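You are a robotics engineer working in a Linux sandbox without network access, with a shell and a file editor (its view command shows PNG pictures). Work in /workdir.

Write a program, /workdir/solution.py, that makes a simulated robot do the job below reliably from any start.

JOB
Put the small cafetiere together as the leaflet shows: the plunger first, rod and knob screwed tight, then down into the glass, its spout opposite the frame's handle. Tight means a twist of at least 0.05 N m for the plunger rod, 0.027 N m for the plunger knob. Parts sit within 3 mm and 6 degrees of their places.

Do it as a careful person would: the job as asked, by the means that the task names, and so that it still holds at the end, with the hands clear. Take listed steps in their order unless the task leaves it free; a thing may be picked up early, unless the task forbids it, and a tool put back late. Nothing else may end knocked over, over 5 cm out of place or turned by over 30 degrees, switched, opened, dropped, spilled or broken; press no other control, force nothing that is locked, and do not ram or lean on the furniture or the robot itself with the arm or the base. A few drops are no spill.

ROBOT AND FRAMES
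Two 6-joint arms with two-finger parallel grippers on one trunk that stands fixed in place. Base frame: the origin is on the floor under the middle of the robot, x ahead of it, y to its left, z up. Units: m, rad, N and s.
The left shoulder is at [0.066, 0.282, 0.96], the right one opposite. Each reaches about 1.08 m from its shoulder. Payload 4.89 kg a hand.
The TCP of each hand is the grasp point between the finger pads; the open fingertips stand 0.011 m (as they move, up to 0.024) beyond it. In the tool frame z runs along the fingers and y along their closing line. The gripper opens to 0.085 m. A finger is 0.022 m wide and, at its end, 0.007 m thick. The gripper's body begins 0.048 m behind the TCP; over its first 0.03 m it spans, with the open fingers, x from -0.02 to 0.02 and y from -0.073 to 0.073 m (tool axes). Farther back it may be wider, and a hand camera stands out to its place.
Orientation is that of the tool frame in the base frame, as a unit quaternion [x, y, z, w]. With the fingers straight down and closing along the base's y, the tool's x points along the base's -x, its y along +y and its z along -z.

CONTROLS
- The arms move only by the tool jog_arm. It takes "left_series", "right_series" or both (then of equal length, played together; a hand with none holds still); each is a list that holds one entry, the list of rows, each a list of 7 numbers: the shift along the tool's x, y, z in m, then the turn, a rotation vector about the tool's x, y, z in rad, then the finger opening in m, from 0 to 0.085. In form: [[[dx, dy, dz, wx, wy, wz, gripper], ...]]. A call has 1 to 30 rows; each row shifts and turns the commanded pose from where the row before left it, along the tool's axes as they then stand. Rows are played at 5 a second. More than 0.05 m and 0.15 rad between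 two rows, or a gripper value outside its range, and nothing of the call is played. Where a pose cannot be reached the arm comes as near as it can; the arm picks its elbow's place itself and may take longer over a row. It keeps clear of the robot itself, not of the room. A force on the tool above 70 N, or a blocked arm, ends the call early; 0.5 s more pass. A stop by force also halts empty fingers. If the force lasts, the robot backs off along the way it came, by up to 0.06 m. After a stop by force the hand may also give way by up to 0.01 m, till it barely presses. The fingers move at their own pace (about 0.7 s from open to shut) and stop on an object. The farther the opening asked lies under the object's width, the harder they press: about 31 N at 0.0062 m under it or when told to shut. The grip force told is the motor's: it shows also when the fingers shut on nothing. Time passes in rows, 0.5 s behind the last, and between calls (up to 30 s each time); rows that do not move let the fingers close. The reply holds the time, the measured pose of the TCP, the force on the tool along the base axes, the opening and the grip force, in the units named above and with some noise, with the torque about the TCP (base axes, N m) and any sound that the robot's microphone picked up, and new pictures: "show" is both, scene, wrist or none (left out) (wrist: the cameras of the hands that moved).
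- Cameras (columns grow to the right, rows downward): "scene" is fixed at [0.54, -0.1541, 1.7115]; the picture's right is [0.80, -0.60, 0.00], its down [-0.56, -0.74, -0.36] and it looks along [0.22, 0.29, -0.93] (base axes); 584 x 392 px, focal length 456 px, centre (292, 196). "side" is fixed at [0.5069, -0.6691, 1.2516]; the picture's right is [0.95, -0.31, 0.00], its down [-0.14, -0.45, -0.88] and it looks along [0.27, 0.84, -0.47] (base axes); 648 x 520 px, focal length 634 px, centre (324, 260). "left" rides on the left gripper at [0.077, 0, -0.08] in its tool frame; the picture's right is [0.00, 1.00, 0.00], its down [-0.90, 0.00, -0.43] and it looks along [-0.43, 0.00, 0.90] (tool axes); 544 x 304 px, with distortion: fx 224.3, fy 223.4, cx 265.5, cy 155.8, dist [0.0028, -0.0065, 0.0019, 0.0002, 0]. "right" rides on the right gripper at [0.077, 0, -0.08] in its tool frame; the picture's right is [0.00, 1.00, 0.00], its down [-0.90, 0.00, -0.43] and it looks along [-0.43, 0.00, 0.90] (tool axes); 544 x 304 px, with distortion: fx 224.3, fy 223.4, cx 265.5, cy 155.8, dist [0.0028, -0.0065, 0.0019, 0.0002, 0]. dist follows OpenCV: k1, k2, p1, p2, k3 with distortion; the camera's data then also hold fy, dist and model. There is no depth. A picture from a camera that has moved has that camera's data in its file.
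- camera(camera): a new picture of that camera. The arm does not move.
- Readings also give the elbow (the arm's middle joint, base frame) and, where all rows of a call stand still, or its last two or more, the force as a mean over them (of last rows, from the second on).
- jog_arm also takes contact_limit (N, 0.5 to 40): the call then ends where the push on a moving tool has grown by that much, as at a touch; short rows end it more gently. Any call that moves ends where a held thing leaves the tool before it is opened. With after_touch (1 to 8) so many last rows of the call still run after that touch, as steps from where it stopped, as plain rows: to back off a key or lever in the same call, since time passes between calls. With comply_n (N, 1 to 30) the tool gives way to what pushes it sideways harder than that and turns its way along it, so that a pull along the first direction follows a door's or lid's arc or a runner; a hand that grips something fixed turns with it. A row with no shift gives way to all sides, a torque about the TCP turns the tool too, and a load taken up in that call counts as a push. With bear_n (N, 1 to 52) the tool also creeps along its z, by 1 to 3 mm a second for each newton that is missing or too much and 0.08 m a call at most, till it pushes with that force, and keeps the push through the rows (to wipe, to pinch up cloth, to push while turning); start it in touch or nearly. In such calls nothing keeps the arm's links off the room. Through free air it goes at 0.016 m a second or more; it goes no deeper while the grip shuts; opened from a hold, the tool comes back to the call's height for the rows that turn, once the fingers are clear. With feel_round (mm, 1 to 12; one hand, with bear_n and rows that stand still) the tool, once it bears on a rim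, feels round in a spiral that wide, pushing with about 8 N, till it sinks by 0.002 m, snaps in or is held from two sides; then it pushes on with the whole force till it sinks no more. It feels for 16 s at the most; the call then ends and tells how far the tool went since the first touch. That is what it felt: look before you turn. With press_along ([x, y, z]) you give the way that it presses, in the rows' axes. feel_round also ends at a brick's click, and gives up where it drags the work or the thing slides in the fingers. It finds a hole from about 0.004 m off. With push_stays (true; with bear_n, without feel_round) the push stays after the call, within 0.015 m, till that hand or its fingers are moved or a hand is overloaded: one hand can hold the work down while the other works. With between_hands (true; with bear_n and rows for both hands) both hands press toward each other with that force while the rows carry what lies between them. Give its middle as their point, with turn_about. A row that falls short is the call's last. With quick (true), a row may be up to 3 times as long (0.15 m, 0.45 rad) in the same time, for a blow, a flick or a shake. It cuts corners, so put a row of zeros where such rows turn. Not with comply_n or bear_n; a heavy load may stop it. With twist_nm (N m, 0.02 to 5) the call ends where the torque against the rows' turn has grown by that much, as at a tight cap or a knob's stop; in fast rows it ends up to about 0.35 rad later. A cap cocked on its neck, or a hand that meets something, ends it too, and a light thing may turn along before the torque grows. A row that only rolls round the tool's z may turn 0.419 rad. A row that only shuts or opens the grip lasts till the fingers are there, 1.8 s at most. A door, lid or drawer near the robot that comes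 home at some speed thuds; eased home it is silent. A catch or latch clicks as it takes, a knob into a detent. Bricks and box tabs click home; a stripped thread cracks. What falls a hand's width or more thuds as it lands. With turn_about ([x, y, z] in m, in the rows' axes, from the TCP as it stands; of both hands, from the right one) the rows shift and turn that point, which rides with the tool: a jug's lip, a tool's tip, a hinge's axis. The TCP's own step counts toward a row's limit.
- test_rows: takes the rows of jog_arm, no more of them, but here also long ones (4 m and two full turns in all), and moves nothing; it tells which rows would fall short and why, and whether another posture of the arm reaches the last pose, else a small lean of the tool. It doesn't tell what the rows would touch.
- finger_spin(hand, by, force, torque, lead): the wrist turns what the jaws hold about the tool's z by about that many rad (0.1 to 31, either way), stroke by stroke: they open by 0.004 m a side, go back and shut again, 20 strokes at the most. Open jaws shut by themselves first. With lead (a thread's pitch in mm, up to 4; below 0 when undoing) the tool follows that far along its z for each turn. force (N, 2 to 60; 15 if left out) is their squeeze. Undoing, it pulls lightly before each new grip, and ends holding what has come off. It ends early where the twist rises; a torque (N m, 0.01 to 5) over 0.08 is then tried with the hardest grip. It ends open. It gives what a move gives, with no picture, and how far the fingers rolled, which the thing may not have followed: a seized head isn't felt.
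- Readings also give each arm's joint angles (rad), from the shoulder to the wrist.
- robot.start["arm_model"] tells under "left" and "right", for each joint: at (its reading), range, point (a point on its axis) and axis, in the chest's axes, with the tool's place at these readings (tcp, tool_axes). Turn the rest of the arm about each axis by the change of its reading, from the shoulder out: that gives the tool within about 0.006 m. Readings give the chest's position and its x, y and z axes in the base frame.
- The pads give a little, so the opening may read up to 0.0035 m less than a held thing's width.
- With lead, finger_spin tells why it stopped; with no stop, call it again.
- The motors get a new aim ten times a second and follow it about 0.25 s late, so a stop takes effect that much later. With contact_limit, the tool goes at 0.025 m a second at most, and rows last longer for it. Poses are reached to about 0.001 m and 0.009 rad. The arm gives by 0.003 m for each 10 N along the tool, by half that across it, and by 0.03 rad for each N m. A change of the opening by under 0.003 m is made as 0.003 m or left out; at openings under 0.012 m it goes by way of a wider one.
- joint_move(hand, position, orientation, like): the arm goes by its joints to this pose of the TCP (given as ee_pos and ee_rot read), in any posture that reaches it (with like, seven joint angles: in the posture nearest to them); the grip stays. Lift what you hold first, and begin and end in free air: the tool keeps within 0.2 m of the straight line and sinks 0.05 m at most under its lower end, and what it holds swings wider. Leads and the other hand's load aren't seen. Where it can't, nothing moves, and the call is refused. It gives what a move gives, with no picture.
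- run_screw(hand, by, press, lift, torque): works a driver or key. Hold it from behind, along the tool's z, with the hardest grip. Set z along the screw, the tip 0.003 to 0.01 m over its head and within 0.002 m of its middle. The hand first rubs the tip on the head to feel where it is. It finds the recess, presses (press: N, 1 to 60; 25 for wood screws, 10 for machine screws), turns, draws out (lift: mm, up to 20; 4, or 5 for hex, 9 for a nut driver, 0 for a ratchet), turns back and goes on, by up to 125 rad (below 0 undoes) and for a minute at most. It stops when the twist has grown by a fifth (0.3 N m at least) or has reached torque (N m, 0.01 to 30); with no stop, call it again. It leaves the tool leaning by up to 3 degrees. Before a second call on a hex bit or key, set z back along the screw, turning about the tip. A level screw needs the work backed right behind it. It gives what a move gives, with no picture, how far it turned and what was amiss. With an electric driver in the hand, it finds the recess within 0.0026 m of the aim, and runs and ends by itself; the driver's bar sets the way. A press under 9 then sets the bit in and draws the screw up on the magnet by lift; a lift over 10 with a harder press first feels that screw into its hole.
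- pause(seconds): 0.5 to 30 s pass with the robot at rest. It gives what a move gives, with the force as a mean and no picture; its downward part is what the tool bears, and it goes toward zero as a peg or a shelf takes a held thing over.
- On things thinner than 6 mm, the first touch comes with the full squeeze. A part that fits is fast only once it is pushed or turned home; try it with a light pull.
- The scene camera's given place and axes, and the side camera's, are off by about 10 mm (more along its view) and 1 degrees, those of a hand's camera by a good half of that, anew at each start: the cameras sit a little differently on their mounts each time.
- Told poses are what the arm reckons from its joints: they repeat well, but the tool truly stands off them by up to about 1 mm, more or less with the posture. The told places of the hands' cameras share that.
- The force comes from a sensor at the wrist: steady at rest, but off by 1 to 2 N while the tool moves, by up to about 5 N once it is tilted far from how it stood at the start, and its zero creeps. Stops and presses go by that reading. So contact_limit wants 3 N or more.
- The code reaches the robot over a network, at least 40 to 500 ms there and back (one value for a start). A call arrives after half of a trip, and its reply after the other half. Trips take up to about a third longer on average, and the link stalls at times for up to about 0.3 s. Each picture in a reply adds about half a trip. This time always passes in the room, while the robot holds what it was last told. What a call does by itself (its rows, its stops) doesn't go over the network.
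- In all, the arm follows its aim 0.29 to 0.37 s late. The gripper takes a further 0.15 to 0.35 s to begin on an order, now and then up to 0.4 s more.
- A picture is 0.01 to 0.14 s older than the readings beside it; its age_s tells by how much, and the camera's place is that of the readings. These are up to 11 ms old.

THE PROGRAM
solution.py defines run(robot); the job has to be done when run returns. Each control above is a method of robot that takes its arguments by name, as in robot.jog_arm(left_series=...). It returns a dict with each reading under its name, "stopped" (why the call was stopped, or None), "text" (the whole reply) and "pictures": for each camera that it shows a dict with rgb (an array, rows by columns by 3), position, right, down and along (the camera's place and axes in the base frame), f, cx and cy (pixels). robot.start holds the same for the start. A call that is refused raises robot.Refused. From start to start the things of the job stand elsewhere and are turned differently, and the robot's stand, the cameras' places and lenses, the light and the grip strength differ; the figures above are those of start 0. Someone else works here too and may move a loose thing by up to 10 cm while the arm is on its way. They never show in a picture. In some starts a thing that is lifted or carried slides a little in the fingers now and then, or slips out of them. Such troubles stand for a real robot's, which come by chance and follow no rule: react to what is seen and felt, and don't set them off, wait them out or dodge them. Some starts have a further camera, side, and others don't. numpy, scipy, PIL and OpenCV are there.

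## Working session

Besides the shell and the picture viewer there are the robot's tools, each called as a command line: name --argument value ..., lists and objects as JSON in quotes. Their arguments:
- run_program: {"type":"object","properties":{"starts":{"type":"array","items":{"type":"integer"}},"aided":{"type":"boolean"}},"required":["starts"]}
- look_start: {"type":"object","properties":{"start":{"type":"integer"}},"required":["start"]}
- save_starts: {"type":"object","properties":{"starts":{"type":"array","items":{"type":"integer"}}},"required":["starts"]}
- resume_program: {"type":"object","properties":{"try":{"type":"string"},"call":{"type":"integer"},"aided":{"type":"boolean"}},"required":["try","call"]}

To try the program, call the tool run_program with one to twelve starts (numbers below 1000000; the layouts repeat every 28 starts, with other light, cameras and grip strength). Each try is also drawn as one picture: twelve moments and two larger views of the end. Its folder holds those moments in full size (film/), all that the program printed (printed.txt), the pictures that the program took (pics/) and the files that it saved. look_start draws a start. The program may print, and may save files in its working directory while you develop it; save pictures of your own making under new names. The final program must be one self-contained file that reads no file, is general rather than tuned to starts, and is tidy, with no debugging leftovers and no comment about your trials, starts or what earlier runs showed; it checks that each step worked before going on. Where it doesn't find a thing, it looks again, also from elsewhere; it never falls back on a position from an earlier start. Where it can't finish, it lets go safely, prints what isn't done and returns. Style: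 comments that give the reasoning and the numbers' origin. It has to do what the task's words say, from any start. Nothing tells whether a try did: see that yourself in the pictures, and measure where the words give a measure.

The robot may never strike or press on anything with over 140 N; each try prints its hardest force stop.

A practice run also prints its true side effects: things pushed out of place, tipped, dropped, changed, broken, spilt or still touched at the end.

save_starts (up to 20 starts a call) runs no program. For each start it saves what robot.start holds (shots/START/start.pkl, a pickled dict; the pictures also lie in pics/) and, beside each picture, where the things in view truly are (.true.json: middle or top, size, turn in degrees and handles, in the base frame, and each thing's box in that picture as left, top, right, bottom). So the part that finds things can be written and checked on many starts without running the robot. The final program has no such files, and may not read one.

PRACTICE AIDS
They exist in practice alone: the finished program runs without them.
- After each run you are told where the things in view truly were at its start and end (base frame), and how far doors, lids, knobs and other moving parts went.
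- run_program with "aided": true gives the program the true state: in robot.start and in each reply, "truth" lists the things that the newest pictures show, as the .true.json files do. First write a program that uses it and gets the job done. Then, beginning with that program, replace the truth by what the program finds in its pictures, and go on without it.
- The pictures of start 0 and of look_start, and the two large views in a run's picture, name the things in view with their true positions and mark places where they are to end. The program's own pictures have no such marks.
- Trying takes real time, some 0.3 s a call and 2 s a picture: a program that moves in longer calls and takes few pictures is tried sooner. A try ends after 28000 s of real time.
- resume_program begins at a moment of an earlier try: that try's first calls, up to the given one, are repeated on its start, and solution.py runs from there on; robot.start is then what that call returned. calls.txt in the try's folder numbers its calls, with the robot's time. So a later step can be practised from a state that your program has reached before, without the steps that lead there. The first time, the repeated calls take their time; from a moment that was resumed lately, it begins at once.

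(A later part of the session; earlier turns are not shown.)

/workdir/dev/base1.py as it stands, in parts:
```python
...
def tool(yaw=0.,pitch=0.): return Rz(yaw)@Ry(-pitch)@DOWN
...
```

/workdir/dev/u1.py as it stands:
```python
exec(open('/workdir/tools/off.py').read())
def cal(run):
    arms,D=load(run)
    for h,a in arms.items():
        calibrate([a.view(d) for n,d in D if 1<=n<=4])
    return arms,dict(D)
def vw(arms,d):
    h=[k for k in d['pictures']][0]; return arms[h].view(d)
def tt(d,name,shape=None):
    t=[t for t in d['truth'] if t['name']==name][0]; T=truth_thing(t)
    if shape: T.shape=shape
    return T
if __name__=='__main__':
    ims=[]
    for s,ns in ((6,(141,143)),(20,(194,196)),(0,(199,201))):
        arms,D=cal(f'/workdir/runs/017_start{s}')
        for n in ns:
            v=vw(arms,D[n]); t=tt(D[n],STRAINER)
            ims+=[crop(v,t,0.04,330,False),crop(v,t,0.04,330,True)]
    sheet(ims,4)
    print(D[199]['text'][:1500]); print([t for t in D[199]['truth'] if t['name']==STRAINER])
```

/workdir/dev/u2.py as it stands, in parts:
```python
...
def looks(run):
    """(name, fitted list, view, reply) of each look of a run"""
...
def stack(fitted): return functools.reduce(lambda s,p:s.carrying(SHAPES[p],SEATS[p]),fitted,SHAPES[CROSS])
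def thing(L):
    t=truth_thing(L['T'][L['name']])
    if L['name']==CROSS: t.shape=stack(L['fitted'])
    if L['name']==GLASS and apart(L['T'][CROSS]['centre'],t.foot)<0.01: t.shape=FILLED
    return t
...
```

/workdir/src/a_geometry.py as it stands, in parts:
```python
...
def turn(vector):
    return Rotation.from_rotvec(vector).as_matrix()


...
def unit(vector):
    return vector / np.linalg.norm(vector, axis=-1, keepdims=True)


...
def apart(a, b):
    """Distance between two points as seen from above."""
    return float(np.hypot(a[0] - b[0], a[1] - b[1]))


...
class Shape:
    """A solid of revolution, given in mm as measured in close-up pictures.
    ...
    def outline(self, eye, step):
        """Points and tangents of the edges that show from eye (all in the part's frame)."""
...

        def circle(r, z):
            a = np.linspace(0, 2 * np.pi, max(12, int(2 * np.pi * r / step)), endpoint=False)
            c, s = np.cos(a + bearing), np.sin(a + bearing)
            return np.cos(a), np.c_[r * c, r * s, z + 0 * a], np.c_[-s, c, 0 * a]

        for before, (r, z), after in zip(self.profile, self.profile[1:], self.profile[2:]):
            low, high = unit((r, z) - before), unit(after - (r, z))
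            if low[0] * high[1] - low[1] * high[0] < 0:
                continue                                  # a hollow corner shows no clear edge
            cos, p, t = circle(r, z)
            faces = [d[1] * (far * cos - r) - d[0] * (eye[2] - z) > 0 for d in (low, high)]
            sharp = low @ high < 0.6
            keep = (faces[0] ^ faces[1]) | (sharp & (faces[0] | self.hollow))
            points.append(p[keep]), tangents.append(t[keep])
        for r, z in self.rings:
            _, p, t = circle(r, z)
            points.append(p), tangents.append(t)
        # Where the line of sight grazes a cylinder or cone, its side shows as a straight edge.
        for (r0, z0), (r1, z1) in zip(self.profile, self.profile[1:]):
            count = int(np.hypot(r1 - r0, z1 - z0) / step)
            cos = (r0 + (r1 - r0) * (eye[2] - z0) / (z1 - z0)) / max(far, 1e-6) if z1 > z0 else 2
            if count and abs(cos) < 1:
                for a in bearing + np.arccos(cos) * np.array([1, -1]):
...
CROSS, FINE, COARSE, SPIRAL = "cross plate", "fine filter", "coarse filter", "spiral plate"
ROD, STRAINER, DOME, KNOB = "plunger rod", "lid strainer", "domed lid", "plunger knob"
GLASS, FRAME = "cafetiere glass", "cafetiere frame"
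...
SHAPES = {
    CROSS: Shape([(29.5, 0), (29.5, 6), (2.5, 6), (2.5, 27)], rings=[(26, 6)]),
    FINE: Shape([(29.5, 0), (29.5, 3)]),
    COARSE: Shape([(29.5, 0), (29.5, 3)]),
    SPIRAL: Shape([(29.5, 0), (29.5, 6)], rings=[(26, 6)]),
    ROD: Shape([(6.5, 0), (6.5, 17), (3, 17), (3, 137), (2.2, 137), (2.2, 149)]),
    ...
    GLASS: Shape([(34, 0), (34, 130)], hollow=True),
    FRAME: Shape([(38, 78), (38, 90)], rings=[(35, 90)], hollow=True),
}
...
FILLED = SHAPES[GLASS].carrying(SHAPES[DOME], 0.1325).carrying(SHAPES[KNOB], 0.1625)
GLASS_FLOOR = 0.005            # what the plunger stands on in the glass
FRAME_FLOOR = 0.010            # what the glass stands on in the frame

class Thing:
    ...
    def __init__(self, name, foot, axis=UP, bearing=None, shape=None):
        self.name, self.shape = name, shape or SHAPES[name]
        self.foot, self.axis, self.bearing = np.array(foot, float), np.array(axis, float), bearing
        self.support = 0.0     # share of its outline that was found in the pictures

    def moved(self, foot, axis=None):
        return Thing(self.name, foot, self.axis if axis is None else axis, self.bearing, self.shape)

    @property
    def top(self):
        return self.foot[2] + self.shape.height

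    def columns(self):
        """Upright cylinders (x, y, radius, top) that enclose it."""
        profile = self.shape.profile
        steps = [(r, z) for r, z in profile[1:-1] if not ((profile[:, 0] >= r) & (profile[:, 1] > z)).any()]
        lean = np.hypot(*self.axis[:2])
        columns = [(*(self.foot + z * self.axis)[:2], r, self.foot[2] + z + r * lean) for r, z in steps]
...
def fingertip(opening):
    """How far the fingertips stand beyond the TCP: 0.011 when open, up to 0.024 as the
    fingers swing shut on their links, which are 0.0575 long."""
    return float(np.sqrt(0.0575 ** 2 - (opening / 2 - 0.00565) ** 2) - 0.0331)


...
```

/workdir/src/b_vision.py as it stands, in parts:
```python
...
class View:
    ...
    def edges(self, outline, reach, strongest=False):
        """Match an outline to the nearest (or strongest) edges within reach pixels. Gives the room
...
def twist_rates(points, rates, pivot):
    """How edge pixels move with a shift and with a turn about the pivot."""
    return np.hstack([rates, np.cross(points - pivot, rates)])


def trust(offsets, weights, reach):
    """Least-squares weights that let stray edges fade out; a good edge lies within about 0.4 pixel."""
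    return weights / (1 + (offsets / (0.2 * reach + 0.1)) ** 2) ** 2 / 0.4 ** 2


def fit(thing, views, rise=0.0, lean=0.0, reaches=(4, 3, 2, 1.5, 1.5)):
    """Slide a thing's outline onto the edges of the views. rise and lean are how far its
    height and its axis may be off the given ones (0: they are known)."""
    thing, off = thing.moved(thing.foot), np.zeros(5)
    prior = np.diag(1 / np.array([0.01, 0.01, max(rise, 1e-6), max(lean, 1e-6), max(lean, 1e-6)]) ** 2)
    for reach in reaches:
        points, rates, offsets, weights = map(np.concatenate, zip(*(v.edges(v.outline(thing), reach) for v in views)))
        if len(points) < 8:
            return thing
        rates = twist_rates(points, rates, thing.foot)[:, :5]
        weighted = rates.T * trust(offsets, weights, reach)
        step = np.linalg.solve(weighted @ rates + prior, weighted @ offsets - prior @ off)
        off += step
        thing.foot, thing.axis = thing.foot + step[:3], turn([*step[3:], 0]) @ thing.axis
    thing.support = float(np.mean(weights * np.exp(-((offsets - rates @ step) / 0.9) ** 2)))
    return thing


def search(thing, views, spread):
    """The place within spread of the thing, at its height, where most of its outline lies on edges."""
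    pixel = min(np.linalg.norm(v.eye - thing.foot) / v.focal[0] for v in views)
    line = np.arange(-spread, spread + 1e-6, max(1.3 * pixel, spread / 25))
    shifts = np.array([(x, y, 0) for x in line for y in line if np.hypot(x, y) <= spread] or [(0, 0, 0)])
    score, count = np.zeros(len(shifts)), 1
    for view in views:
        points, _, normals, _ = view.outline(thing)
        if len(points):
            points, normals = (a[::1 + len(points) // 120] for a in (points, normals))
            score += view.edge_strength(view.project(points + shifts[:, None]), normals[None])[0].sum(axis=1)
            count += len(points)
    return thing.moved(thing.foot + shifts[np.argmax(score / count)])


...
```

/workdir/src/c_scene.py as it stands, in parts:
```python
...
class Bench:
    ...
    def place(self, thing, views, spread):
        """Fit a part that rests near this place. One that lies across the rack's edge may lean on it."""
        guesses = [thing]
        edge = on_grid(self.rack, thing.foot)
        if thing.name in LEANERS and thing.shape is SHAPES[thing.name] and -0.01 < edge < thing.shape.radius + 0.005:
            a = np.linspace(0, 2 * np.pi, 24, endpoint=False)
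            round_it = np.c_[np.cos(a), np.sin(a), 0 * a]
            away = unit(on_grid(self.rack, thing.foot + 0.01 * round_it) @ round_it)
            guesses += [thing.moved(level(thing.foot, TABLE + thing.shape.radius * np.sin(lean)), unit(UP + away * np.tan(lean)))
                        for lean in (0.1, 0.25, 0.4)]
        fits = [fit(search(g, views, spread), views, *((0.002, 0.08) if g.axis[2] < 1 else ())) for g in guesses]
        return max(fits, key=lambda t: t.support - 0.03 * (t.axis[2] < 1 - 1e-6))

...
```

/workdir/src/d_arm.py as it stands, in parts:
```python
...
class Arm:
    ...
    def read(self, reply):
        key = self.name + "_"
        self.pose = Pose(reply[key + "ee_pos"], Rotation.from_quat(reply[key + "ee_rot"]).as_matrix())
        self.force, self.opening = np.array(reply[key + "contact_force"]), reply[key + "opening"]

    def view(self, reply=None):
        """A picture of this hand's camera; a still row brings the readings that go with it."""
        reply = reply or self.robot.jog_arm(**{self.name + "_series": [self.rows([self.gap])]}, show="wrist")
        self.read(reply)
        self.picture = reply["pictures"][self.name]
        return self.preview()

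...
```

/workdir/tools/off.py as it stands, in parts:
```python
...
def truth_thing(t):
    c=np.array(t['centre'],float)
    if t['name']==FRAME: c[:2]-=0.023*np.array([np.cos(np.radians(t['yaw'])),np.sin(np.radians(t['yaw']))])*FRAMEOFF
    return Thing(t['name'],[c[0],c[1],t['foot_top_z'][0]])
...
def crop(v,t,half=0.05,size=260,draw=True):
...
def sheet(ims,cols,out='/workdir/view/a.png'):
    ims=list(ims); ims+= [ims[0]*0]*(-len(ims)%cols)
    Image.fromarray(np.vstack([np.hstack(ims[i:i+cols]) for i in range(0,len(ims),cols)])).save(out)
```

View /workdir/view/a.png

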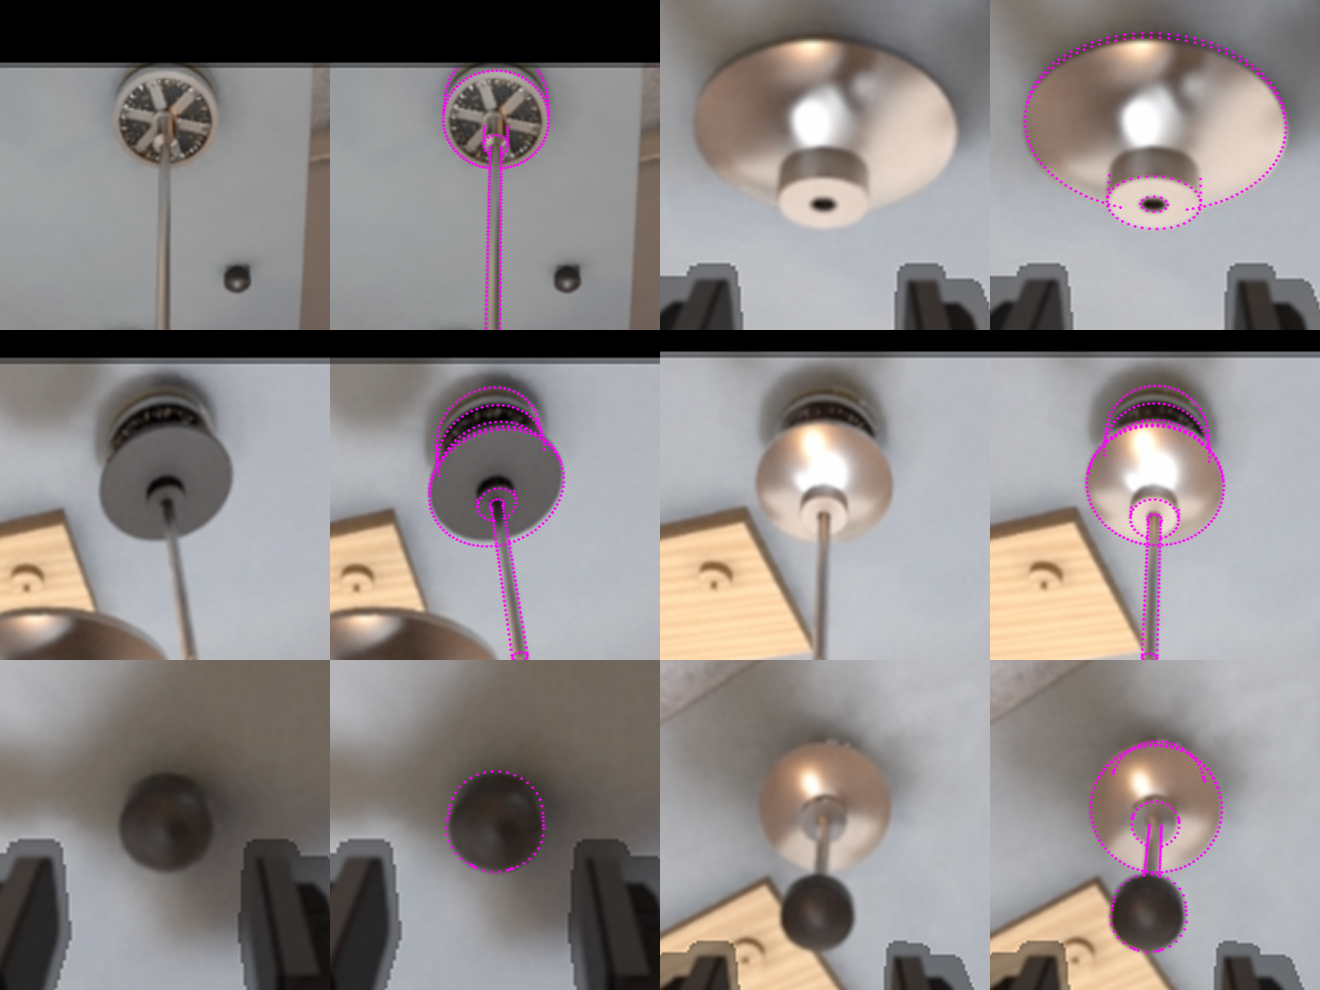

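```bash
cd /workdir; python - <<'E'
import re
p='src/a_geometry.py'; s=open(p).read()
old=s[s.index("            if low[0] * high[1] - low[1] * high[0] < 0:"):s.index("            points.append(p[keep]), tangents.append(t[keep])")]
new='''            cos, p, t = circle(r, z)
            faces = [d[1] * (far * cos - r) - d[0] * (eye[2] - z) > 0 for d in (low, high)]
            sharp, ridge = low @ high < 0.7, low[0] * high[1] - low[1] * high[0] > 0
            # A circle shows where it is the silhouette, or a sharp corner between two faces in view.
            keep = (ridge & (faces[0] ^ faces[1])) | (sharp & (faces[0] & faces[1] | self.hollow))
'''
open(p,'w').write(s.replace(old,new))
E
cat > dev/u3.py <<'E'
exec(open('/workdir/dev/u2.py').read().split("if __name__")[0])
from multiprocessing import Pool
Ls=[L for s in (0,6,20,24) for L in looks(f'/workdir/runs/017_start{s}')]
Ls=[L for L in Ls if L['T'][L['name']]['tilt']<2]
def ev(L):
    t=thing(L); f=fit(t,[L['view']],reaches=(3,2,1.5,1.5)); e=(f.foot-t.foot)[:2]*1e3
    d=unit((t.foot-L['view'].eye)[:2]); return f.support,e@d,np.cross(d,e)
def model(P):
    SHAPES[STRAINER]=Shape([(P['s_r'],0),(P['s_r'],P['s_z0']),(P['s_R'],P['s_z0']),(P['s_R'],P['s_z1']),(P['s_h'],P['s_z2']),(P['s_h'],25)],rings=[(P['s_o'],25)])
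    SHAPES[DOME]=Shape([(P['d_R'],0),(P['d_R'],P['d_z0']),(24,P['d_zm']),(P['d_h'],P['d_z1']),(P['d_h'],23)],rings=[(P['d_o'],23)])
    a=np.radians([-55,-25,0,25,50,72]); SHAPES[KNOB]=Shape(np.c_[P['k_r']*np.cos(a),np.r_[0,P['k_z']+P['k_r']*np.sin(a[1:])]])
    SHAPES[ROD]=Shape([(P['r_R'],0),(P['r_R'],P['r_z']),(P['r_r'],P['r_z2']),(P['r_r'],P['r_z3']),(P['r_t'],P['r_z3']),(P['r_t'],149)])
    SHAPES[CROSS]=Shape([(P['c_R'],0),(P['c_R'],6),(P['c_r'],6),(P['c_r'],27)],rings=[(P['c_i'],6)])
    SHAPES[SPIRAL]=Shape([(P['p_R'],0),(P['p_R'],6)],rings=[(P['p_i'],6)])
P0=dict(s_r=28.5,s_z0=11.5,s_R=34.5,s_z1=13.5,s_z2=13.5,s_h=9.7,s_o=3.3,d_R=35.5,d_z0=1.5,d_zm=9,d_z1=13,d_h=11.5,d_o=3.3,k_r=12.4,k_z=10.5,r_R=6.5,r_z=17,r_z2=17,r_r=3,r_z3=137,r_t=2.2,c_R=29.5,c_r=2.5,c_i=26,p_R=29.5,p_i=26)
SEL=dict(s=lambda L:L['name']==STRAINER or L['name']==CROSS and L['fitted'][-1:]==[STRAINER],d=lambda L:L['name']==DOME or L['name']==CROSS and L['fitted'][-1:]==[DOME],k=lambda L:L['name']==KNOB or L['name']==CROSS and L['fitted'][-1:]==[KNOB],
  r=lambda L:L['name']==ROD or L['name']==CROSS and L['fitted'][-1:]==[ROD],c=lambda L:L['name']==CROSS and not L['fitted'],p=lambda L:L['name']==SPIRAL or L['name']==CROSS and L['fitted'][-1:]==[SPIRAL])
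def opt(g):
    P=dict(P0); S=[L for L in Ls if SEL[g](L)][:24]
    def f():
        model(P); R=np.array([ev(L) for L in S]); return R[:,0].mean()-0.01*np.minimum((R[:,1:]**2).sum(1),9).mean(),R
    b,R0=f(); R=R0
    for st in (1,0.5,0.25):
        for _ in range(2):
            for k in [k for k in P if k[0]==g]:
                for sg in (1,-1):
                    while True:
                        P[k]+=sg*st; v,R1=f()
                        if v>b+0.001: b,R=v,R1
                        else: P[k]-=sg*st; break
    return g,len(S),{k:v for k,v in P.items() if k[0]==g},R0.mean(0),R.mean(0),R.std(0),R[:,0].min()
if __name__=='__main__':
    with Pool(6) as p:
        for r in p.map(opt,list(SEL)): print(*r)
E
nproc; time OMP_NUM_THREADS=1 python dev/u3.py 2>&1 | grep -v Warn | tail -20
```

```text
2
Traceback (most recent call last):
  File "/workdir/dev/u3.py", line 1, in <module>
    exec(open('/workdir/dev/u2.py').read().split("if __name__")[0])
    ~~~~^^^^^^^^^^^^^^^^^^^^^^^^^^^^^^^^^^^^^^^^^^^^^^^^^^^^^^^^^^^
  File "<string>", line 1
    exec(open('/workdir/dev/u1.py').read().split("
                                                 ^
SyntaxError: unterminated string literal (detected at line 1)
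real	0m0.023s
user	0m0.022s
sys	0m0.005s
```

```bash
cd /workdir; python - <<'E'
a=open('dev/u1.py').read().split("if __name__=='__main__'")[0].split('\n',1)[1]
b=open('dev/u2.py').read().split("if __name__=='__main__'")[0].split('\n',1)[1]
open('tools/off.py','a').write(a+b)
s=open('dev/u3.py').read().split('\n',1)[1]
open('dev/u3.py','w').write("exec(open('/workdir/tools/off.py').read())\n"+s.replace('Pool(6)','Pool(2)'))
E
time OMP_NUM_THREADS=1 python dev/u3.py 2>&1 | grep -v "Warn\|np.cross" | tail -20
```

```text
s 15 {'s_r': 28.5, 's_z0': 10.5, 's_R': 34.5, 's_z1': 13.75, 's_z2': 15.0, 's_h': 9.7, 's_o': 2.8} [ 0.5   0.08 -0.1 ] [ 0.54 -0.02 -0.07] [0.07 0.46 0.23] 0.42584448359447247
d 6 {'d_R': 35.5, 'd_z0': 3.0, 'd_zm': 9.0, 'd_z1': 13.25, 'd_h': 11.5, 'd_o': 2.8} [ 0.44 -0.57 -0.09] [ 0.48 -0.74 -0.06] [0.17 0.62 0.2 ] 0.15902449291586238
k 8 {'k_r': 12.65, 'k_z': 13.5} [ 0.52 -0.52 -0.16] [ 0.56 -0.93 -0.11] [0.1  0.47 0.26] 0.4723317331228067
r 24 {'r_R': 8.0, 'r_z': 17.0, 'r_z2': 19.0, 'r_r': 3.0, 'r_z3': 140.0, 'r_t': 2.2} [ 0.48  0.07 -0.19] [ 0.5  -0.13 -0.19] [0.08 0.67 0.26] 0.34349741619865853
c 14 {'c_R': 29.5, 'c_r': 2.5, 'c_i': 25.75} [ 0.59 -0.09 -0.07] [ 0.59 -0.13 -0.05] [0.11 0.39 0.47] 0.3709699690802888
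p 20 {'p_R': 29.5, 'p_i': 25.75} [ 0.61 -0.24 -0.15] [ 0.62 -0.23 -0.14] [0.11 0.42 0.46] 0.41554829968531576
real	0m22.175s
user	0m32.754s
sys	0m1.139s
```

```bash
cd /workdir; python - <<'E'
p='src/a_geometry.py'; s=open(p).read()
import re
s=re.sub(r"    STRAINER: Shape\(.*\n","    STRAINER: Shape([(28.5, 0), (28.5, 11), (34.5, 11), (34.5, 13.7), (9.7, 15), (9.7, 25)], rings=[(3, 25)]),\n",s)
s=re.sub(r"    DOME: Shape\(.*\n","    DOME: Shape([(35.5, 0), (35.5, 2.5), (24, 9), (11.5, 13.2), (11.5, 23)], rings=[(3, 23)]),\n",s)
open(p,'w').write(s)
E
cat > dev/u4.py <<'E'
exec(open('/workdir/tools/off.py').read())
Ls=looks('/workdir/runs/017_start6'); ims=[]
for L in Ls:
    if L['n'] in (263,272,276,284,286,295): 
        t=thing(L)
        for dr in (False,True): ims.append(crop(L['view'],t,0.06,330,dr))
sheet(ims,4)
E
OMP_NUM_THREADS=1 python dev/u4.py
```

```text
(no output)
```

View /workdir/view/a.png

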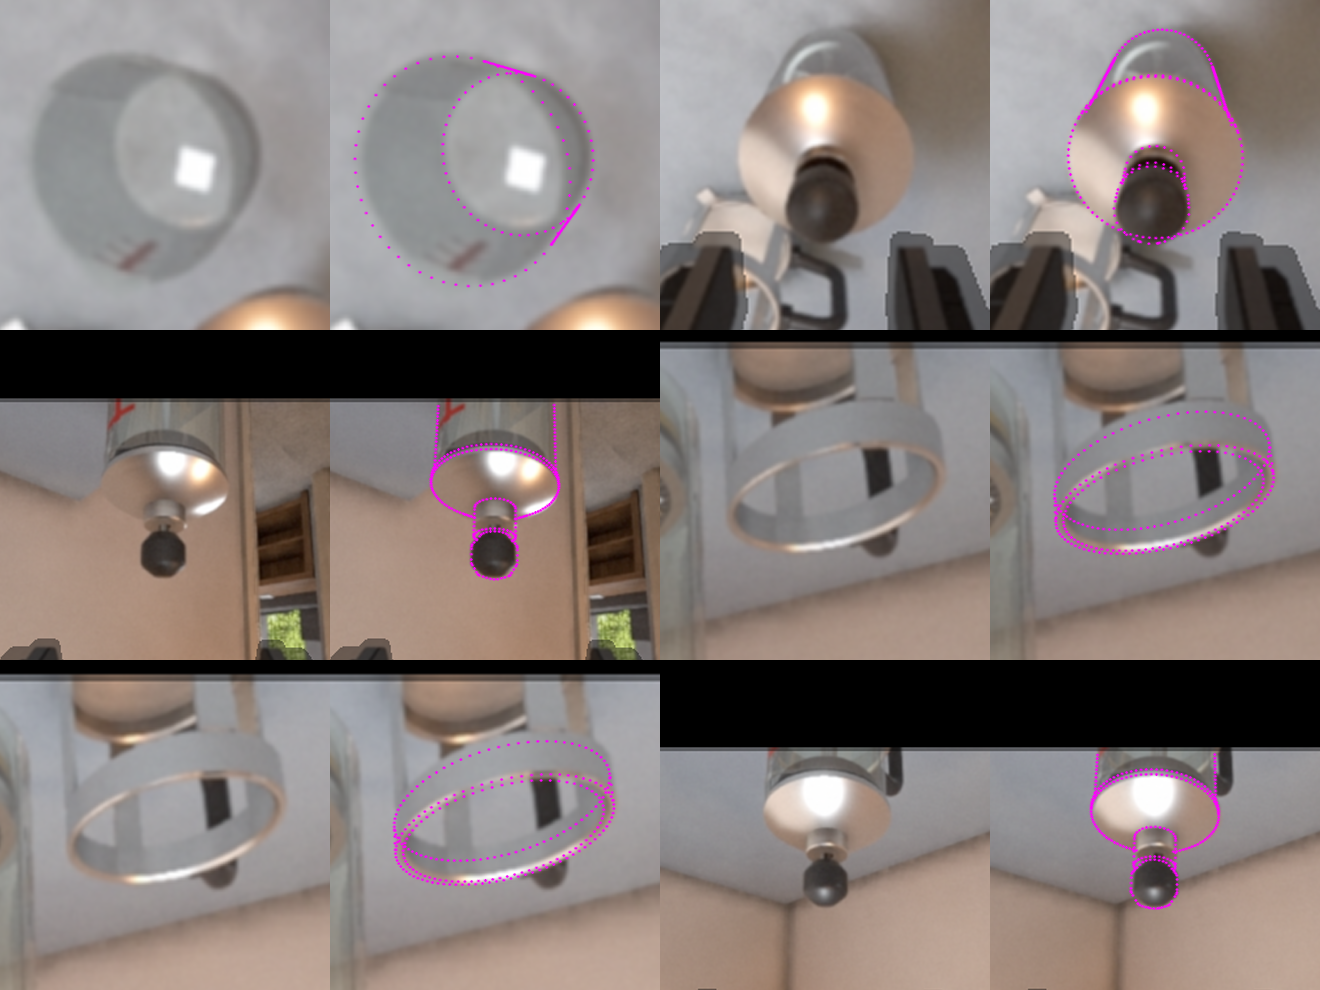

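```bash
cd /workdir; f(){ awk -v a=$2 -v b=$3 '{n=substr($1,2)+0} n>=a&&n<=b' runs/017_start$1/log.txt | grep jog_arm | sed -e 's/jog_arm//; s/w[0-9]*\]//; s/ \+/ /g' | cut -c1-215; }; f 20 197 213; cat > dev/u4.py <<'E'
exec(open('/workdir/tools/off.py').read())
arms,D=cal('/workdir/runs/017_start20'); ims=[]
for n in (200,203,205,213):
    ims.append(list(D[n]['pictures'].values())[0]['rgb']); print(n,[t for t in D[n]['truth'] if t['name']==STRAINER])
sheet(ims,2)
E
OMP_NUM_THREADS=1 python dev/u4.py
```

```text
[197 t466 {} l n2 p[0.6217, 0.1194, 0.8111] F[0.2, 2.3, 0.8] Tz-0.21 op0.0403 q7 0.021 
[198 t468 {} l n3 p[0.6213, 0.1198, 0.7839] F[0.1, 2.0, 1.6] Tz-0.16 op0.0403 q7 0.021 
[199 t469 {} l n1 p[0.6213, 0.1193, 0.7843] F[0.1, 1.5, 3.5] Tz-0.18 op0.0188 q7 0.021 
[200 t470 {'show': 'wrist'} l n1 p[0.6213, 0.1193, 0.7843] F[0.2, 1.5, 3.8] Tz-0.19 op0.0188 q7 0.019 
[201 t472 {} l n4 p[0.6213, 0.1193, 0.8037] F[0.2, 2.4, 1.2] Tz-0.22 op0.0188 q7 0.021 
[202 t475 {} l n10 p[0.7083, 0.0088, 0.9658] F[0.1, 2.3, 1.8] Tz-0.19 op0.0188 q7 0.133 
[203 t476 {'show': 'wrist'} l n1 p[0.7084, 0.009, 0.966] F[0.1, 2.4, 1.9] Tz-0.2 op0.0188 q7 0.133 
[204 t478 {} l n4 p[0.7168, 0.0113, 0.9712] F[-0.1, 1.6, 0.7] Tz-0.15 op0.0188 q7 0.126 
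[205 t480 {'show': 'wrist'} l n1 p[0.7168, 0.0113, 0.9712] F[0.0, 1.5, 0.6] Tz-0.15 op0.0188 q7 0.126 
[206 t482 {} l n3 p[0.7579, 0.0518, 0.9706] F[-0.4, 1.8, 1.2] Tz-0.16 op0.0188 q7 0.056 
[207 t483 {} l n3 p[0.7589, 0.0516, 0.9481] F[0.6, 1.3, 11.0] Tz-0.15 op0.0188 q7 0.056 
[208 t484 {} l n2 p[0.7575, 0.0523, 0.9321] F[-0.4, 2.2, 2.1] Tz-0.16 op0.0188 q7 0.056 
[209 t488 {'contact_limit': 3.5} l n11 p[0.7576, 0.052, 0.9164] F[-0.4, 2.7, 1.8] Tz-0.22 op0.0188 q7 0.056 
[210 t492 {'contact_limit': 3.5} l n20 p[0.7582, 0.0516, 0.8359] F[0.7, 2.4, 1.7] Tz-0.22 op0.0183 q7 0.056 stopped in row 19 (left hand): the force on the tool changed by as much as was asked; the 
[211 t494 {} l n3 p[0.7577, 0.0524, 0.8362] F[0.7, 1.9, 1.7] Tz-0.18 op0.0403 q7 0.056 
[212 t497 {} l n9 p[0.7289, 0.0595, 0.9632] F[0.3, 2.5, 1.1] Tz-0.21 op0.0403 q7 0.059 
[213 t498 {'show': 'wrist'} l n1 p[0.7289, 0.0594, 0.9632] F[0.6, 2.4, 1.1] Tz-0.2 op0.0403 q7 0.058 
200 [{'name': 'lid strainer', 'centre': [0.633, 0.116, 0.753], 'size': [0.069, 0.069, 0.025], 'yaw': 153.0, 'tilt': 1, 'foot_top_z': [0.74, 0.766]}]
203 [{'name': 'lid strainer', 'centre': [0.72, 0.006, 0.934], 'size': [0.069, 0.069, 0.025], 'yaw': 152.0, 'tilt': 1, 'foot_top_z': [0.921, 0.947]}]
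205 [{'name': 'lid strainer', 'centre': [0.728, 0.008, 0.94], 'size': [0.069, 0.069, 0.025], 'yaw': 152.0, 'tilt': 1, 'foot_top_z': [0.926, 0.953]}]
213 [{'name': 'lid strainer', 'centre': [0.834, 0.032, 0.752], 'size': [0.069, 0.069, 0.025], 'yaw': -3.0, 'tilt': 180, 'foot_top_z': [0.74, 0.765]}]
```

View /workdir/view/a.png

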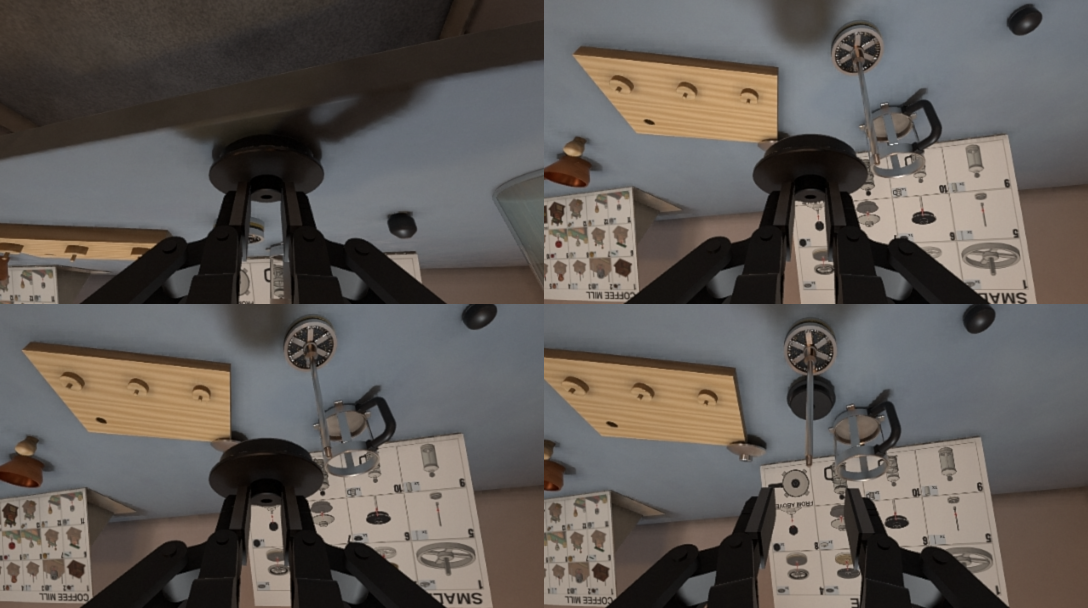

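```bash
cd /workdir
python - <<'E'
p='src/b_vision.py'; s=open(p).read()
old=s[s.index("def fit(thing"):s.index("def search(")]
new='''def fit(thing, views, freedom=None, reaches=(4, 3, 2, 1.5, 1.5)):
    """Slide a thing's outline onto the edges of the views. Each row of freedom is a way in which it may be
    off, and about how far: a shift and a turn about its foot. Without it, it stays on what it rests on."""
    if freedom is None:
        freedom = np.diag([0.01, 0.01, 0.002, 0.08, 0.08, 0])[:5 if thing.axis[2] < 1 else 2]
    thing, off = thing.moved(thing.foot), np.zeros(len(freedom))
    for reach in reaches:
        points, rates, offsets, weights = map(np.concatenate, zip(*(v.edges(v.outline(thing), reach) for v in views)))
        if len(points) < 8:
            return thing
        rates = twist_rates(points, rates, thing.foot) @ freedom.T
        weighted = rates.T * trust(offsets, weights, reach)
        step = np.linalg.solve(weighted @ rates + np.eye(len(off)), weighted @ offsets - off)
        off += step
        thing = thing.twisted(step @ freedom)
    thing.support = float(np.mean(weights * np.exp(-((offsets - rates @ step) / 0.9) ** 2)))
    return thing


'''
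open(p,'w').write(s.replace(old,new))
p='src/a_geometry.py'; s=open(p).read()
s=s.replace('''    @property
    def top(self):''','''    def twisted(self, twist):
        return self.moved(self.foot + twist[:3], turn(twist[3:]) @ self.axis)

    @property
    def top(self):''')
s=s.replace("FRAME: Shape([(38, 78), (38, 90)], rings=[(35, 90)], hollow=True)","FRAME: Shape([(38, 90), (38, 90.1)], rings=[(35.5, 90), (36.8, 75)], hollow=True)")
s=s.replace("FRAME_FLOOR = 0.010 ","FRAME_FLOOR = 0.008 ").replace("GLASS_FLOOR = 0.005 ","GLASS_FLOOR = 0.004 ")
open(p,'w').write(s)
p='src/c_scene.py'; s=open(p).read()
s=s.replace("fit(search(g, views, spread), views, *((0.002, 0.08) if g.axis[2] < 1 else ()))","fit(search(g, views, spread), views)")
open(p,'w').write(s)
E
cat > dev/u5.py <<'E'
exec(open('/workdir/tools/off.py').read())
def freedom(v,t):
    x,y,z=v.tool.T; touch=v.tcp+z*(fingertip(v.opening)-0.005); o=np.zeros(3)
    return np.array([np.r_[0.003*x,o],np.r_[0.003*z,o],np.r_[0.0003*y,o],0.08*np.r_[np.cross(y,t.foot-touch),y],0.01*np.r_[np.cross(x,t.foot-touch),x]])
ims=[]
for s in (6,0,20,24):
    run=f'/workdir/runs/017_start{s}'; arms,D=cal(run); name=None; fitted=0
    ev=[]
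    for l in open(run+'/log.txt'):
        m=re.match(r'\[(\d+) .*?\] (take (.*) (left|right) pitch|held err|look|peck)',l)
        if not m: continue
        n=int(m[1])
        if m[3]: name=m[3]; held=False
        elif m[2]=='peck': held=False
        elif m[2]=='held err' or held and n in D:
            v=vw(arms,D[n]); T={t['name']:t for t in D[n]['truth']}
            if m[2]=='held err':
                held=True; t=truth_thing(T[name])
                if name==CROSS and v.opening>0.02: t.shape=stack(ORDER)
                if name==GLASS: t.shape=FILLED
                if T[name]['tilt']>3: held=False; continue
                t=fit(search(t,[v],0.003),[v]); e=(t.foot-truth_thing(T[name]).foot)@v.tool*1e3
                g=fit(t,[v],freedom(v,t)); loc=((g.foot-v.tcp)@v.tool,g.axis@v.tool)
                print(f'\n{s} {name[:14]:14s} sup {t.support:.2f} sh {v.outline(t)[3]:.2f} e{e.round(1)} free{((g.foot-t.foot)@v.tool*1e3).round(1)} {np.cross(t.axis,g.axis)@v.tool[:,1]:.3f}',end=' ')
                if s==6: ims.append(crop(v,t,0.06,260))
            else:
                t=t.moved(v.tcp+v.tool@loc[0],v.tool@loc[1]); g=fit(t,[v],freedom(v,t))
                print(f'| {g.support:.2f} {((g.foot-t.foot)@v.tool*1e3).round(1)} {np.cross(t.axis,g.axis)@v.tool[:,1]:.3f}',end=' ')
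sheet(ims,5)
E
OMP_NUM_THREADS=1 python dev/u5.py
```

```text
6 fine filter    sup 0.48 sh 0.78 e[ 0.1 -0.9  0. ] free[ 0.3 -0.1 -0.8] -0.006 | 0.77 [-0.2 -0.   0.2] -0.002 | 0.78 [-0.2 -0.   0.3] -0.003 
6 coarse filter  sup 0.59 sh 0.72 e[ 0.2 -0.1  0. ] free[-0.2  0.1  0.2] 0.003 | 0.68 [-0.5 -0.1  0.5] 0.001 | 0.61 [-0.3 -0.   0.2] 0.001 
6 spiral plate   sup 0.67 sh 0.71 e[ 0.1 -0.4 -0. ] free[ 0. -0. -0.] 0.005 | 0.77 [-0.2  0.1  0.2] -0.004 | 0.63 [-0.1  0.1  0.2] -0.003 
6 plunger rod    sup 0.48 sh 0.59 e[-0.3 -0.5  0. ] free[-0.   0.2  0.1] -0.002 | 0.61 [-1.1 -0.3  1.3] 0.005 | 0.62 [-1.2 -0.4  1.8] 0.010 
6 lid strainer   sup 0.50 sh 0.77 e[-0.9 -0.6  0.5] free[-0.   0.  -0.2] -0.005 | 0.49 [ 0.1  0.  -0.1] -0.001 | 0.50 [ 0.1  0.  -0.1] -0.001 
6 domed lid      sup 0.56 sh 0.77 e[-0.3 -0.1  0.2] free[ 0.2  0.  -0.1] 0.008 | 0.67 [-0.3 -0.   0.3] -0.006 | 0.65 [-0.3  0.   0.4] -0.007 
6 plunger knob   sup 0.31 sh 0.50 e[-0.5  0.2 -0. ] free[-1.3 -0.1  1.3] -0.033 | 0.82 [-0.8 -0.2 -0.1] -0.069 | 0.83 [-0.9 -0.3 -0.1] -0.076 
6 cross plate    sup 0.53 sh 0.93 e[ 1.5 -0.2  0. ] free[ 0.3 -0.2 -0.2] 0.003 | 0.60 [-0.1  0.  -0.2] -0.002 | 0.59 [-0.   0.1 -0.2] -0.002 
6 cafetiere glas sup 0.48 sh 0.27 e[ 0.   0.4 -0.1] free[-0.5 -0.1  0.7] -0.015 | 0.54 [ 0.2  0.1 -0.8] 0.026 | 0.53 [ 0.1  0.1 -0.4] 0.018 
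0 cross plate    sup 0.59 sh 0.61 e[0.6 0.8 0. ] free[-0.   0.   0.2] 0.007 | 0.04 [ 0.4 -0.   0.1] -0.006 
0 fine filter    sup 0.47 sh 0.75 e[ 0.2 -0.1  0. ] free[ 0.2 -0.1 -0.1] 0.014 | 0.63 [-1.4  0.1  1.5] -0.014 | 0.59 [-0.9  0.   1.1] -0.014 
0 coarse filter  sup 0.49 sh 0.75 e[ 1.   0.2 -0. ] free[-0.7 -0.1  0.5] 0.004 | 0.67 [-0.7 -0.1  0.7] -0.002 | 0.64 [-0.6 -0.   0.6] -0.002 
0 spiral plate   sup 0.60 sh 0.78 e[0.1 0.6 0. ] free[-0.4 -0.   0.5] -0.004 | 0.69 [ 0.1 -0.  -0.1] 0.002 | 0.65 [ 0.   0.  -0.2] 0.003 
0 plunger rod    sup 0.40 sh 0.63 e[-3.1 -0.1  0.6] free[-0.6  0.1 -2.3] -0.032 | 0.59 [ 1.7  0.1 -1. ] 0.010 | 0.55 [-1.   0.  -0.1] -0.003 
20 fine filter    sup 0.73 sh 0.72 e[1.  0.4 0. ] free[ 0.1  0.  -0.1] 0.007 | 0.71 [-0.5 -0.   0.6] -0.008 | 0.71 [-0.5  0.   0.6] -0.011 
20 coarse filter  sup 0.64 sh 0.73 e[0.7 0.1 0. ] free[-0.  -0.1  0. ] -0.001 | 0.64 [-0.5 -0.   0.5] -0.007 | 0.69 [-0.2 -0.   0.2] -0.001 
20 spiral plate   sup 0.69 sh 0.74 e[ 0.6 -0.3 -0. ] free[-0.3  0.   0.4] -0.002 | 0.71 [ 0. -0. -0.] 0.001 | 0.61 [-0.1 -0.   0.1] -0.003 
20 plunger rod    sup 0.43 sh 0.59 e[-0.6  0.5  0. ] free[ 0.5  0.4 -1.5] -0.015 | 0.61 [ 0.7 -0.5 -0.1] 0.022 | 0.46 [-0.1 -0.5  2.9] 0.015 
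20 lid strainer   sup 0.40 sh 0.76 e[-0.7  0.4  0.5] free[-0.  -0.1 -0.3] -0.005 | 0.44 [ 0.1 -0.1 -0. ] -0.000 | 0.44 [-0.  -0.1  0.2] -0.002 
24 cross plate    sup 0.63 sh 0.56 e[-0.5  0.1 -0. ] free[ 0.1 -0.   0.1] 0.011 | 0.06 [0.2 0.1 0.5] 0.051 
24 fine filter    sup 0.66 sh 0.77 e[-0.2 -0.1  0. ] free[ 0.2 -0.1 -0.5] -0.000 | 0.75 [ 0.1 -0.  -0.2] 0.002 | 0.62 [-0.3  0.1  0.4] -0.010 
24 coarse filter  sup 0.55 sh 0.76 e[-0.2  0.   0. ] free[ 0.2 -0.  -0.3] -0.000 | 0.70 [-0.2 -0.   0.2] -0.000 | 0.61 [-0.2 -0.   0.2] -0.002 
24 spiral plate   sup 0.72 sh 0.72 e[-0.1  0.4  0. ] free[ 0.3  0.  -0.4] 0.002 | 0.74 [ 0. -0. -0.] 0.000 | 0.67 [-0.1  0.   0.1] -0.003 
24 plunger rod    sup 0.54 sh 0.66 e[-0.1 -0.3  0. ] free[-0.2 -0.1  1.6] 0.033 | 0.63 [ 0.4 -0.2 -2.2] -0.029 | 0.60 [ 0.2 -0.1 -1.2] -0.014 
```

View /workdir/view/a.png

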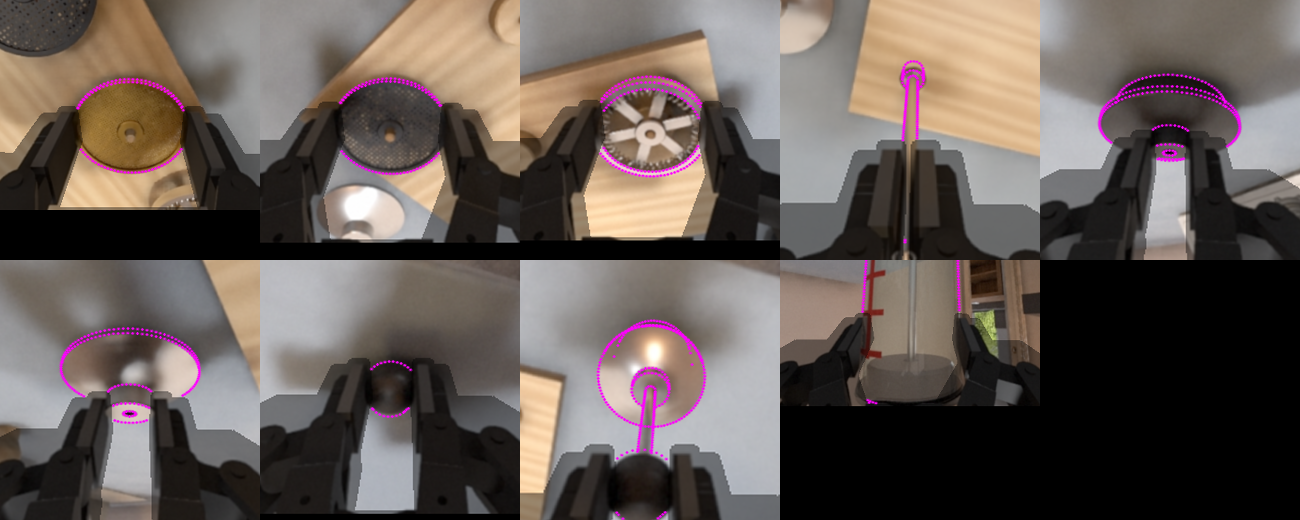

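```bash
cd /workdir; cat > dev/u6.py <<'E'
exec(open('/workdir/tools/off.py').read())
import collections
Ls=[L for s in (0,6,20,24) for L in looks(f'/workdir/runs/017_start{s}')]
rng=np.random.default_rng(0); R=collections.defaultdict(lambda:([],[],[]))
for L in Ls:
    if L['T'][L['name']]['tilt']>2: continue
    t=thing(L); v=L['view']; key=L['name']+('+'+L['fitted'][-1] if L['name']==CROSS and L['fitted'] else '')
    f=fit(search(t.moved(t.foot+[*rng.normal(0,0.002,2),0]),[v],0.02),[v]); R[key][0].append(f.support); R[key][2].append(np.linalg.norm(f.foot-t.foot)*1e3)
    for k in range(3):
        a=rng.uniform(0,6.28); g=t.moved(t.foot+rng.uniform(0.03,0.1)*np.array([np.cos(a),np.sin(a),0]))
        if v.outline(g)[3]<0.7 or any(apart(x['centre'],g.foot)<0.045 for n,x in L['T'].items() if n in SHAPES and apart(x['centre'],t.foot)>0.01): continue
        R[key][1].append(fit(search(g,[v],0.02),[v]).support)
for k,(a,b,e) in R.items(): print(f'{k:28s} n{len(a)} true',np.sort(a)[:3],np.median(a).round(2),'false',np.sort(b)[::-1][:4],np.median(b).round(2),'err',np.sort(e)[::-1][:3])
E
OMP_NUM_THREADS=1 python dev/u6.py
```

```text
cross plate                  n14 true [0.38 0.47 0.49] 0.58 false [0.19 0.13 0.12 0.1 ] 0.06 err [0.97 0.95 0.88]
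fine filter                  n8 true [0.42 0.55 0.59] 0.63 false [0.22 0.17 0.14 0.14] 0.11 err [0.84 0.71 0.7 ]
cross plate+fine filter      n12 true [0.32 0.45 0.49] 0.53 false [0.26 0.18 0.18 0.15] 0.06 err [1.16 1.14 1.08]
coarse filter                n8 true [0.6 0.7 0.7] 0.79 false [0.18 0.17 0.13 0.12] 0.09 err [1.12 0.96 0.93]
cross plate+coarse filter    n12 true [0.41 0.43 0.53] 0.57 false [0.22 0.19 0.18 0.17] 0.07 err [1.91 1.64 1.56]
spiral plate                 n8 true [0.64 0.66 0.67] 0.68 false [0.17 0.17 0.14 0.13] 0.07 err [0.61 0.47 0.36]
cross plate+spiral plate     n12 true [0.41 0.45 0.47] 0.55 false [0.13 0.12 0.11 0.1 ] 0.06 err [1.51 1.37 1.21]
plunger rod                  n8 true [0.45 0.47 0.49] 0.52 false [0.23 0.21 0.2  0.13] 0.05 err [3.64 1.76 1.6 ]
cross plate+plunger rod      n46 true [0.33 0.35 0.37] 0.5 false [0.41 0.32 0.29 0.29] 0.08 err [3.79 2.88 2.63]
lid strainer                 n12 true [0.51 0.51 0.52] 0.53 false [0.21 0.12 0.12 0.12] 0.06 err [1.   0.91 0.9 ]
cross plate+lid strainer     n3 true [0.43 0.44 0.45] 0.44 false [0.08 0.07 0.07 0.06] 0.06 err [0.77 0.67 0.15]
domed lid                    n2 true [0.63 0.65] 0.64 false [0.07 0.07 0.06] 0.07 err [1.31 0.16]
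cross plate+domed lid        n4 true [0.19 0.48 0.48] 0.48 false [0.12 0.11 0.11 0.08] 0.07 err [12.93  1.56  1.55]
plunger knob                 n2 true [0.65 0.67] 0.66 false [0.14 0.08 0.07 0.06] 0.07 err [1.1  0.49]
cross plate+plunger knob     n6 true [0.45 0.48 0.49] 0.49 false [0.13 0.11 0.11 0.1 ] 0.07 err [1.53 1.47 1.37]
cafetiere glass              n6 true [0.41 0.42 0.46] 0.52 false [0.15 0.14 0.13 0.12] 0.09 err [1.6  1.38 1.24]
cafetiere frame              n2 true [0.41 0.43] 0.42 false [0.14 0.12 0.08 0.08] 0.08 err [2.52 2.35]
```

```bash
cd /workdir; ls runs/017_start6 | grep -v pkl; ls runs/017_start6/film; cat dev/mock.py
```

```text
calls.txt
film
film.png
log.txt
pics
printed.txt
solution.py
00_0s.png
01_34s.png
02_62s.png
03_92s.png
04_119s.png
05_151s.png
06_190s.png
07_249s.png
08_311s.png
09_412s.png
10_512s.png
11_630s.png
exec(open('/workdir/tools/off.py').read())
import traceback
class Refused(Exception): pass
class Mock:
    Refused=Refused
    def __init__(s,d):
        s.start=d; s.r=dict(d); s.t=0; s.n=0; s.width={}; s.strokes=0; s.truth={}; s.bad=0; s.pics=0
        s.P={h:Pose(d[h+'_ee_pos'],Rotation.from_quat(d[h+'_ee_rot']).as_matrix()) for h in('left','right')}
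    def jog_arm(s,show=None,contact_limit=None,twist_nm=None,turn_about=None,**k):
        stop=None; s.n+=1; s.pics+=bool(show)
        for key,(rows,) in k.items():
            h=key[:-7]; P=s.P[h]; assert 0<len(rows)<=30,len(rows)
            if twist_nm:
                s.strokes+=1
                if turn_about is not None or s.strokes%7==0: rows=rows[:len(rows)//2]; stop='twist'
            for w in rows:
                w=np.array(w); assert np.linalg.norm(w[:3])<=.05 and (np.linalg.norm(w[3:6])<=.15 or not w[:5].any() and abs(w[5])<=.419) and 0<=w[6]<=.085,w
                a=np.array(turn_about if turn_about is not None else (0,0,0.)); R=P.tool@turn(w[3:6]); P=Pose(P.world(a+w[:3])-R@a,R)
                if not s.arms[h].reaches(P): s.bad+=1; s.where=(h,P.tcp,s.step,s.arms[h].posture(P)[2])
                s.r[h+'_opening']=max(w[6],s.width.get(h,0))
                if w[6]>s.width.get(h,0)+.009 and s.shut: s.width[h]=0
                s.shut=w[6]<s.width.get(h,0)
            s.P[h]=P; s.r[h+'_ee_pos']=P.tcp; s.r[h+'_ee_rot']=Rotation.from_matrix(P.tool).as_quat(); s.r[h+'_contact_force']=[0,0,0]
        s.t+=.2*len(rows)+.8; return dict(s.r,stopped=stop)
def one(s):
    import io
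    d=pickle.load(open(f'shots/{s}/start.pkl','rb')); rb=Mock(d); rb.shut=False; out=[]; rb.step=''
    class J(Job):
        def note(j,*a):
            if a[0]=='STEP': rb.step=a[1]
            if a[0]=='take': out.append(f'{a[1].split()[0][:3]}{a[1].split()[1][:2]}:{a[2][0]}{a[4]:g}')
            if a[0]=='spot': out.append(f'spot{a[1][:2]}{"" if apart(a[1],j.things[CROSS].foot)>.02 else "="}')
            if a[0]=='TROUBLE': out.append(f'!!{rb.step}: {a[1]}'); raise KeyError
            if a[0]=='low': out.append(a[1])
        def err(j,t): return 0
        def survey(j):
            j.tour(0); j.bench=pickle.load(open(f'/tmp/bench_{s}.pkl','rb')); j.planner=Planner(j.arms,j.bench)
        def look(j,arm,name,spread):
            v=arm.view(); sh=v.outline(j.things[name])[3]
            if sh<.45: j.note('low',f'<{name[-5:]} {sh:.1f} {spread}>')
            return j.things[name]
        def grasp(j,arm,hold,heading,grip):
            rb.width[arm.name]=grip.width; rb.shut=False; return Job.grasp(j,arm,hold,heading,grip)
    job=J(rb); rb.arms={a.name:a for a in job.arms}; t0=time.time()
    Arm.press=lambda *a:None
    try: job.work()
    except KeyError: pass
    except Exception: out.append(traceback.format_exc()[-700:])
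    print(s,f't{rb.t:.0f} n{rb.n} p{rb.pics} cpu{time.time()-t0:.0f}',*( [f'UNREACH{rb.bad}',rb.where] if rb.bad else []),*out,flush=True)
if __name__=='__main__':
    from multiprocessing import Pool
    Pool(2).map(one,[int(a) for a in sys.argv[1:]] or sorted(int(f[11:-4]) for f in glob.glob('/tmp/bench_*.pkl')),1)
```

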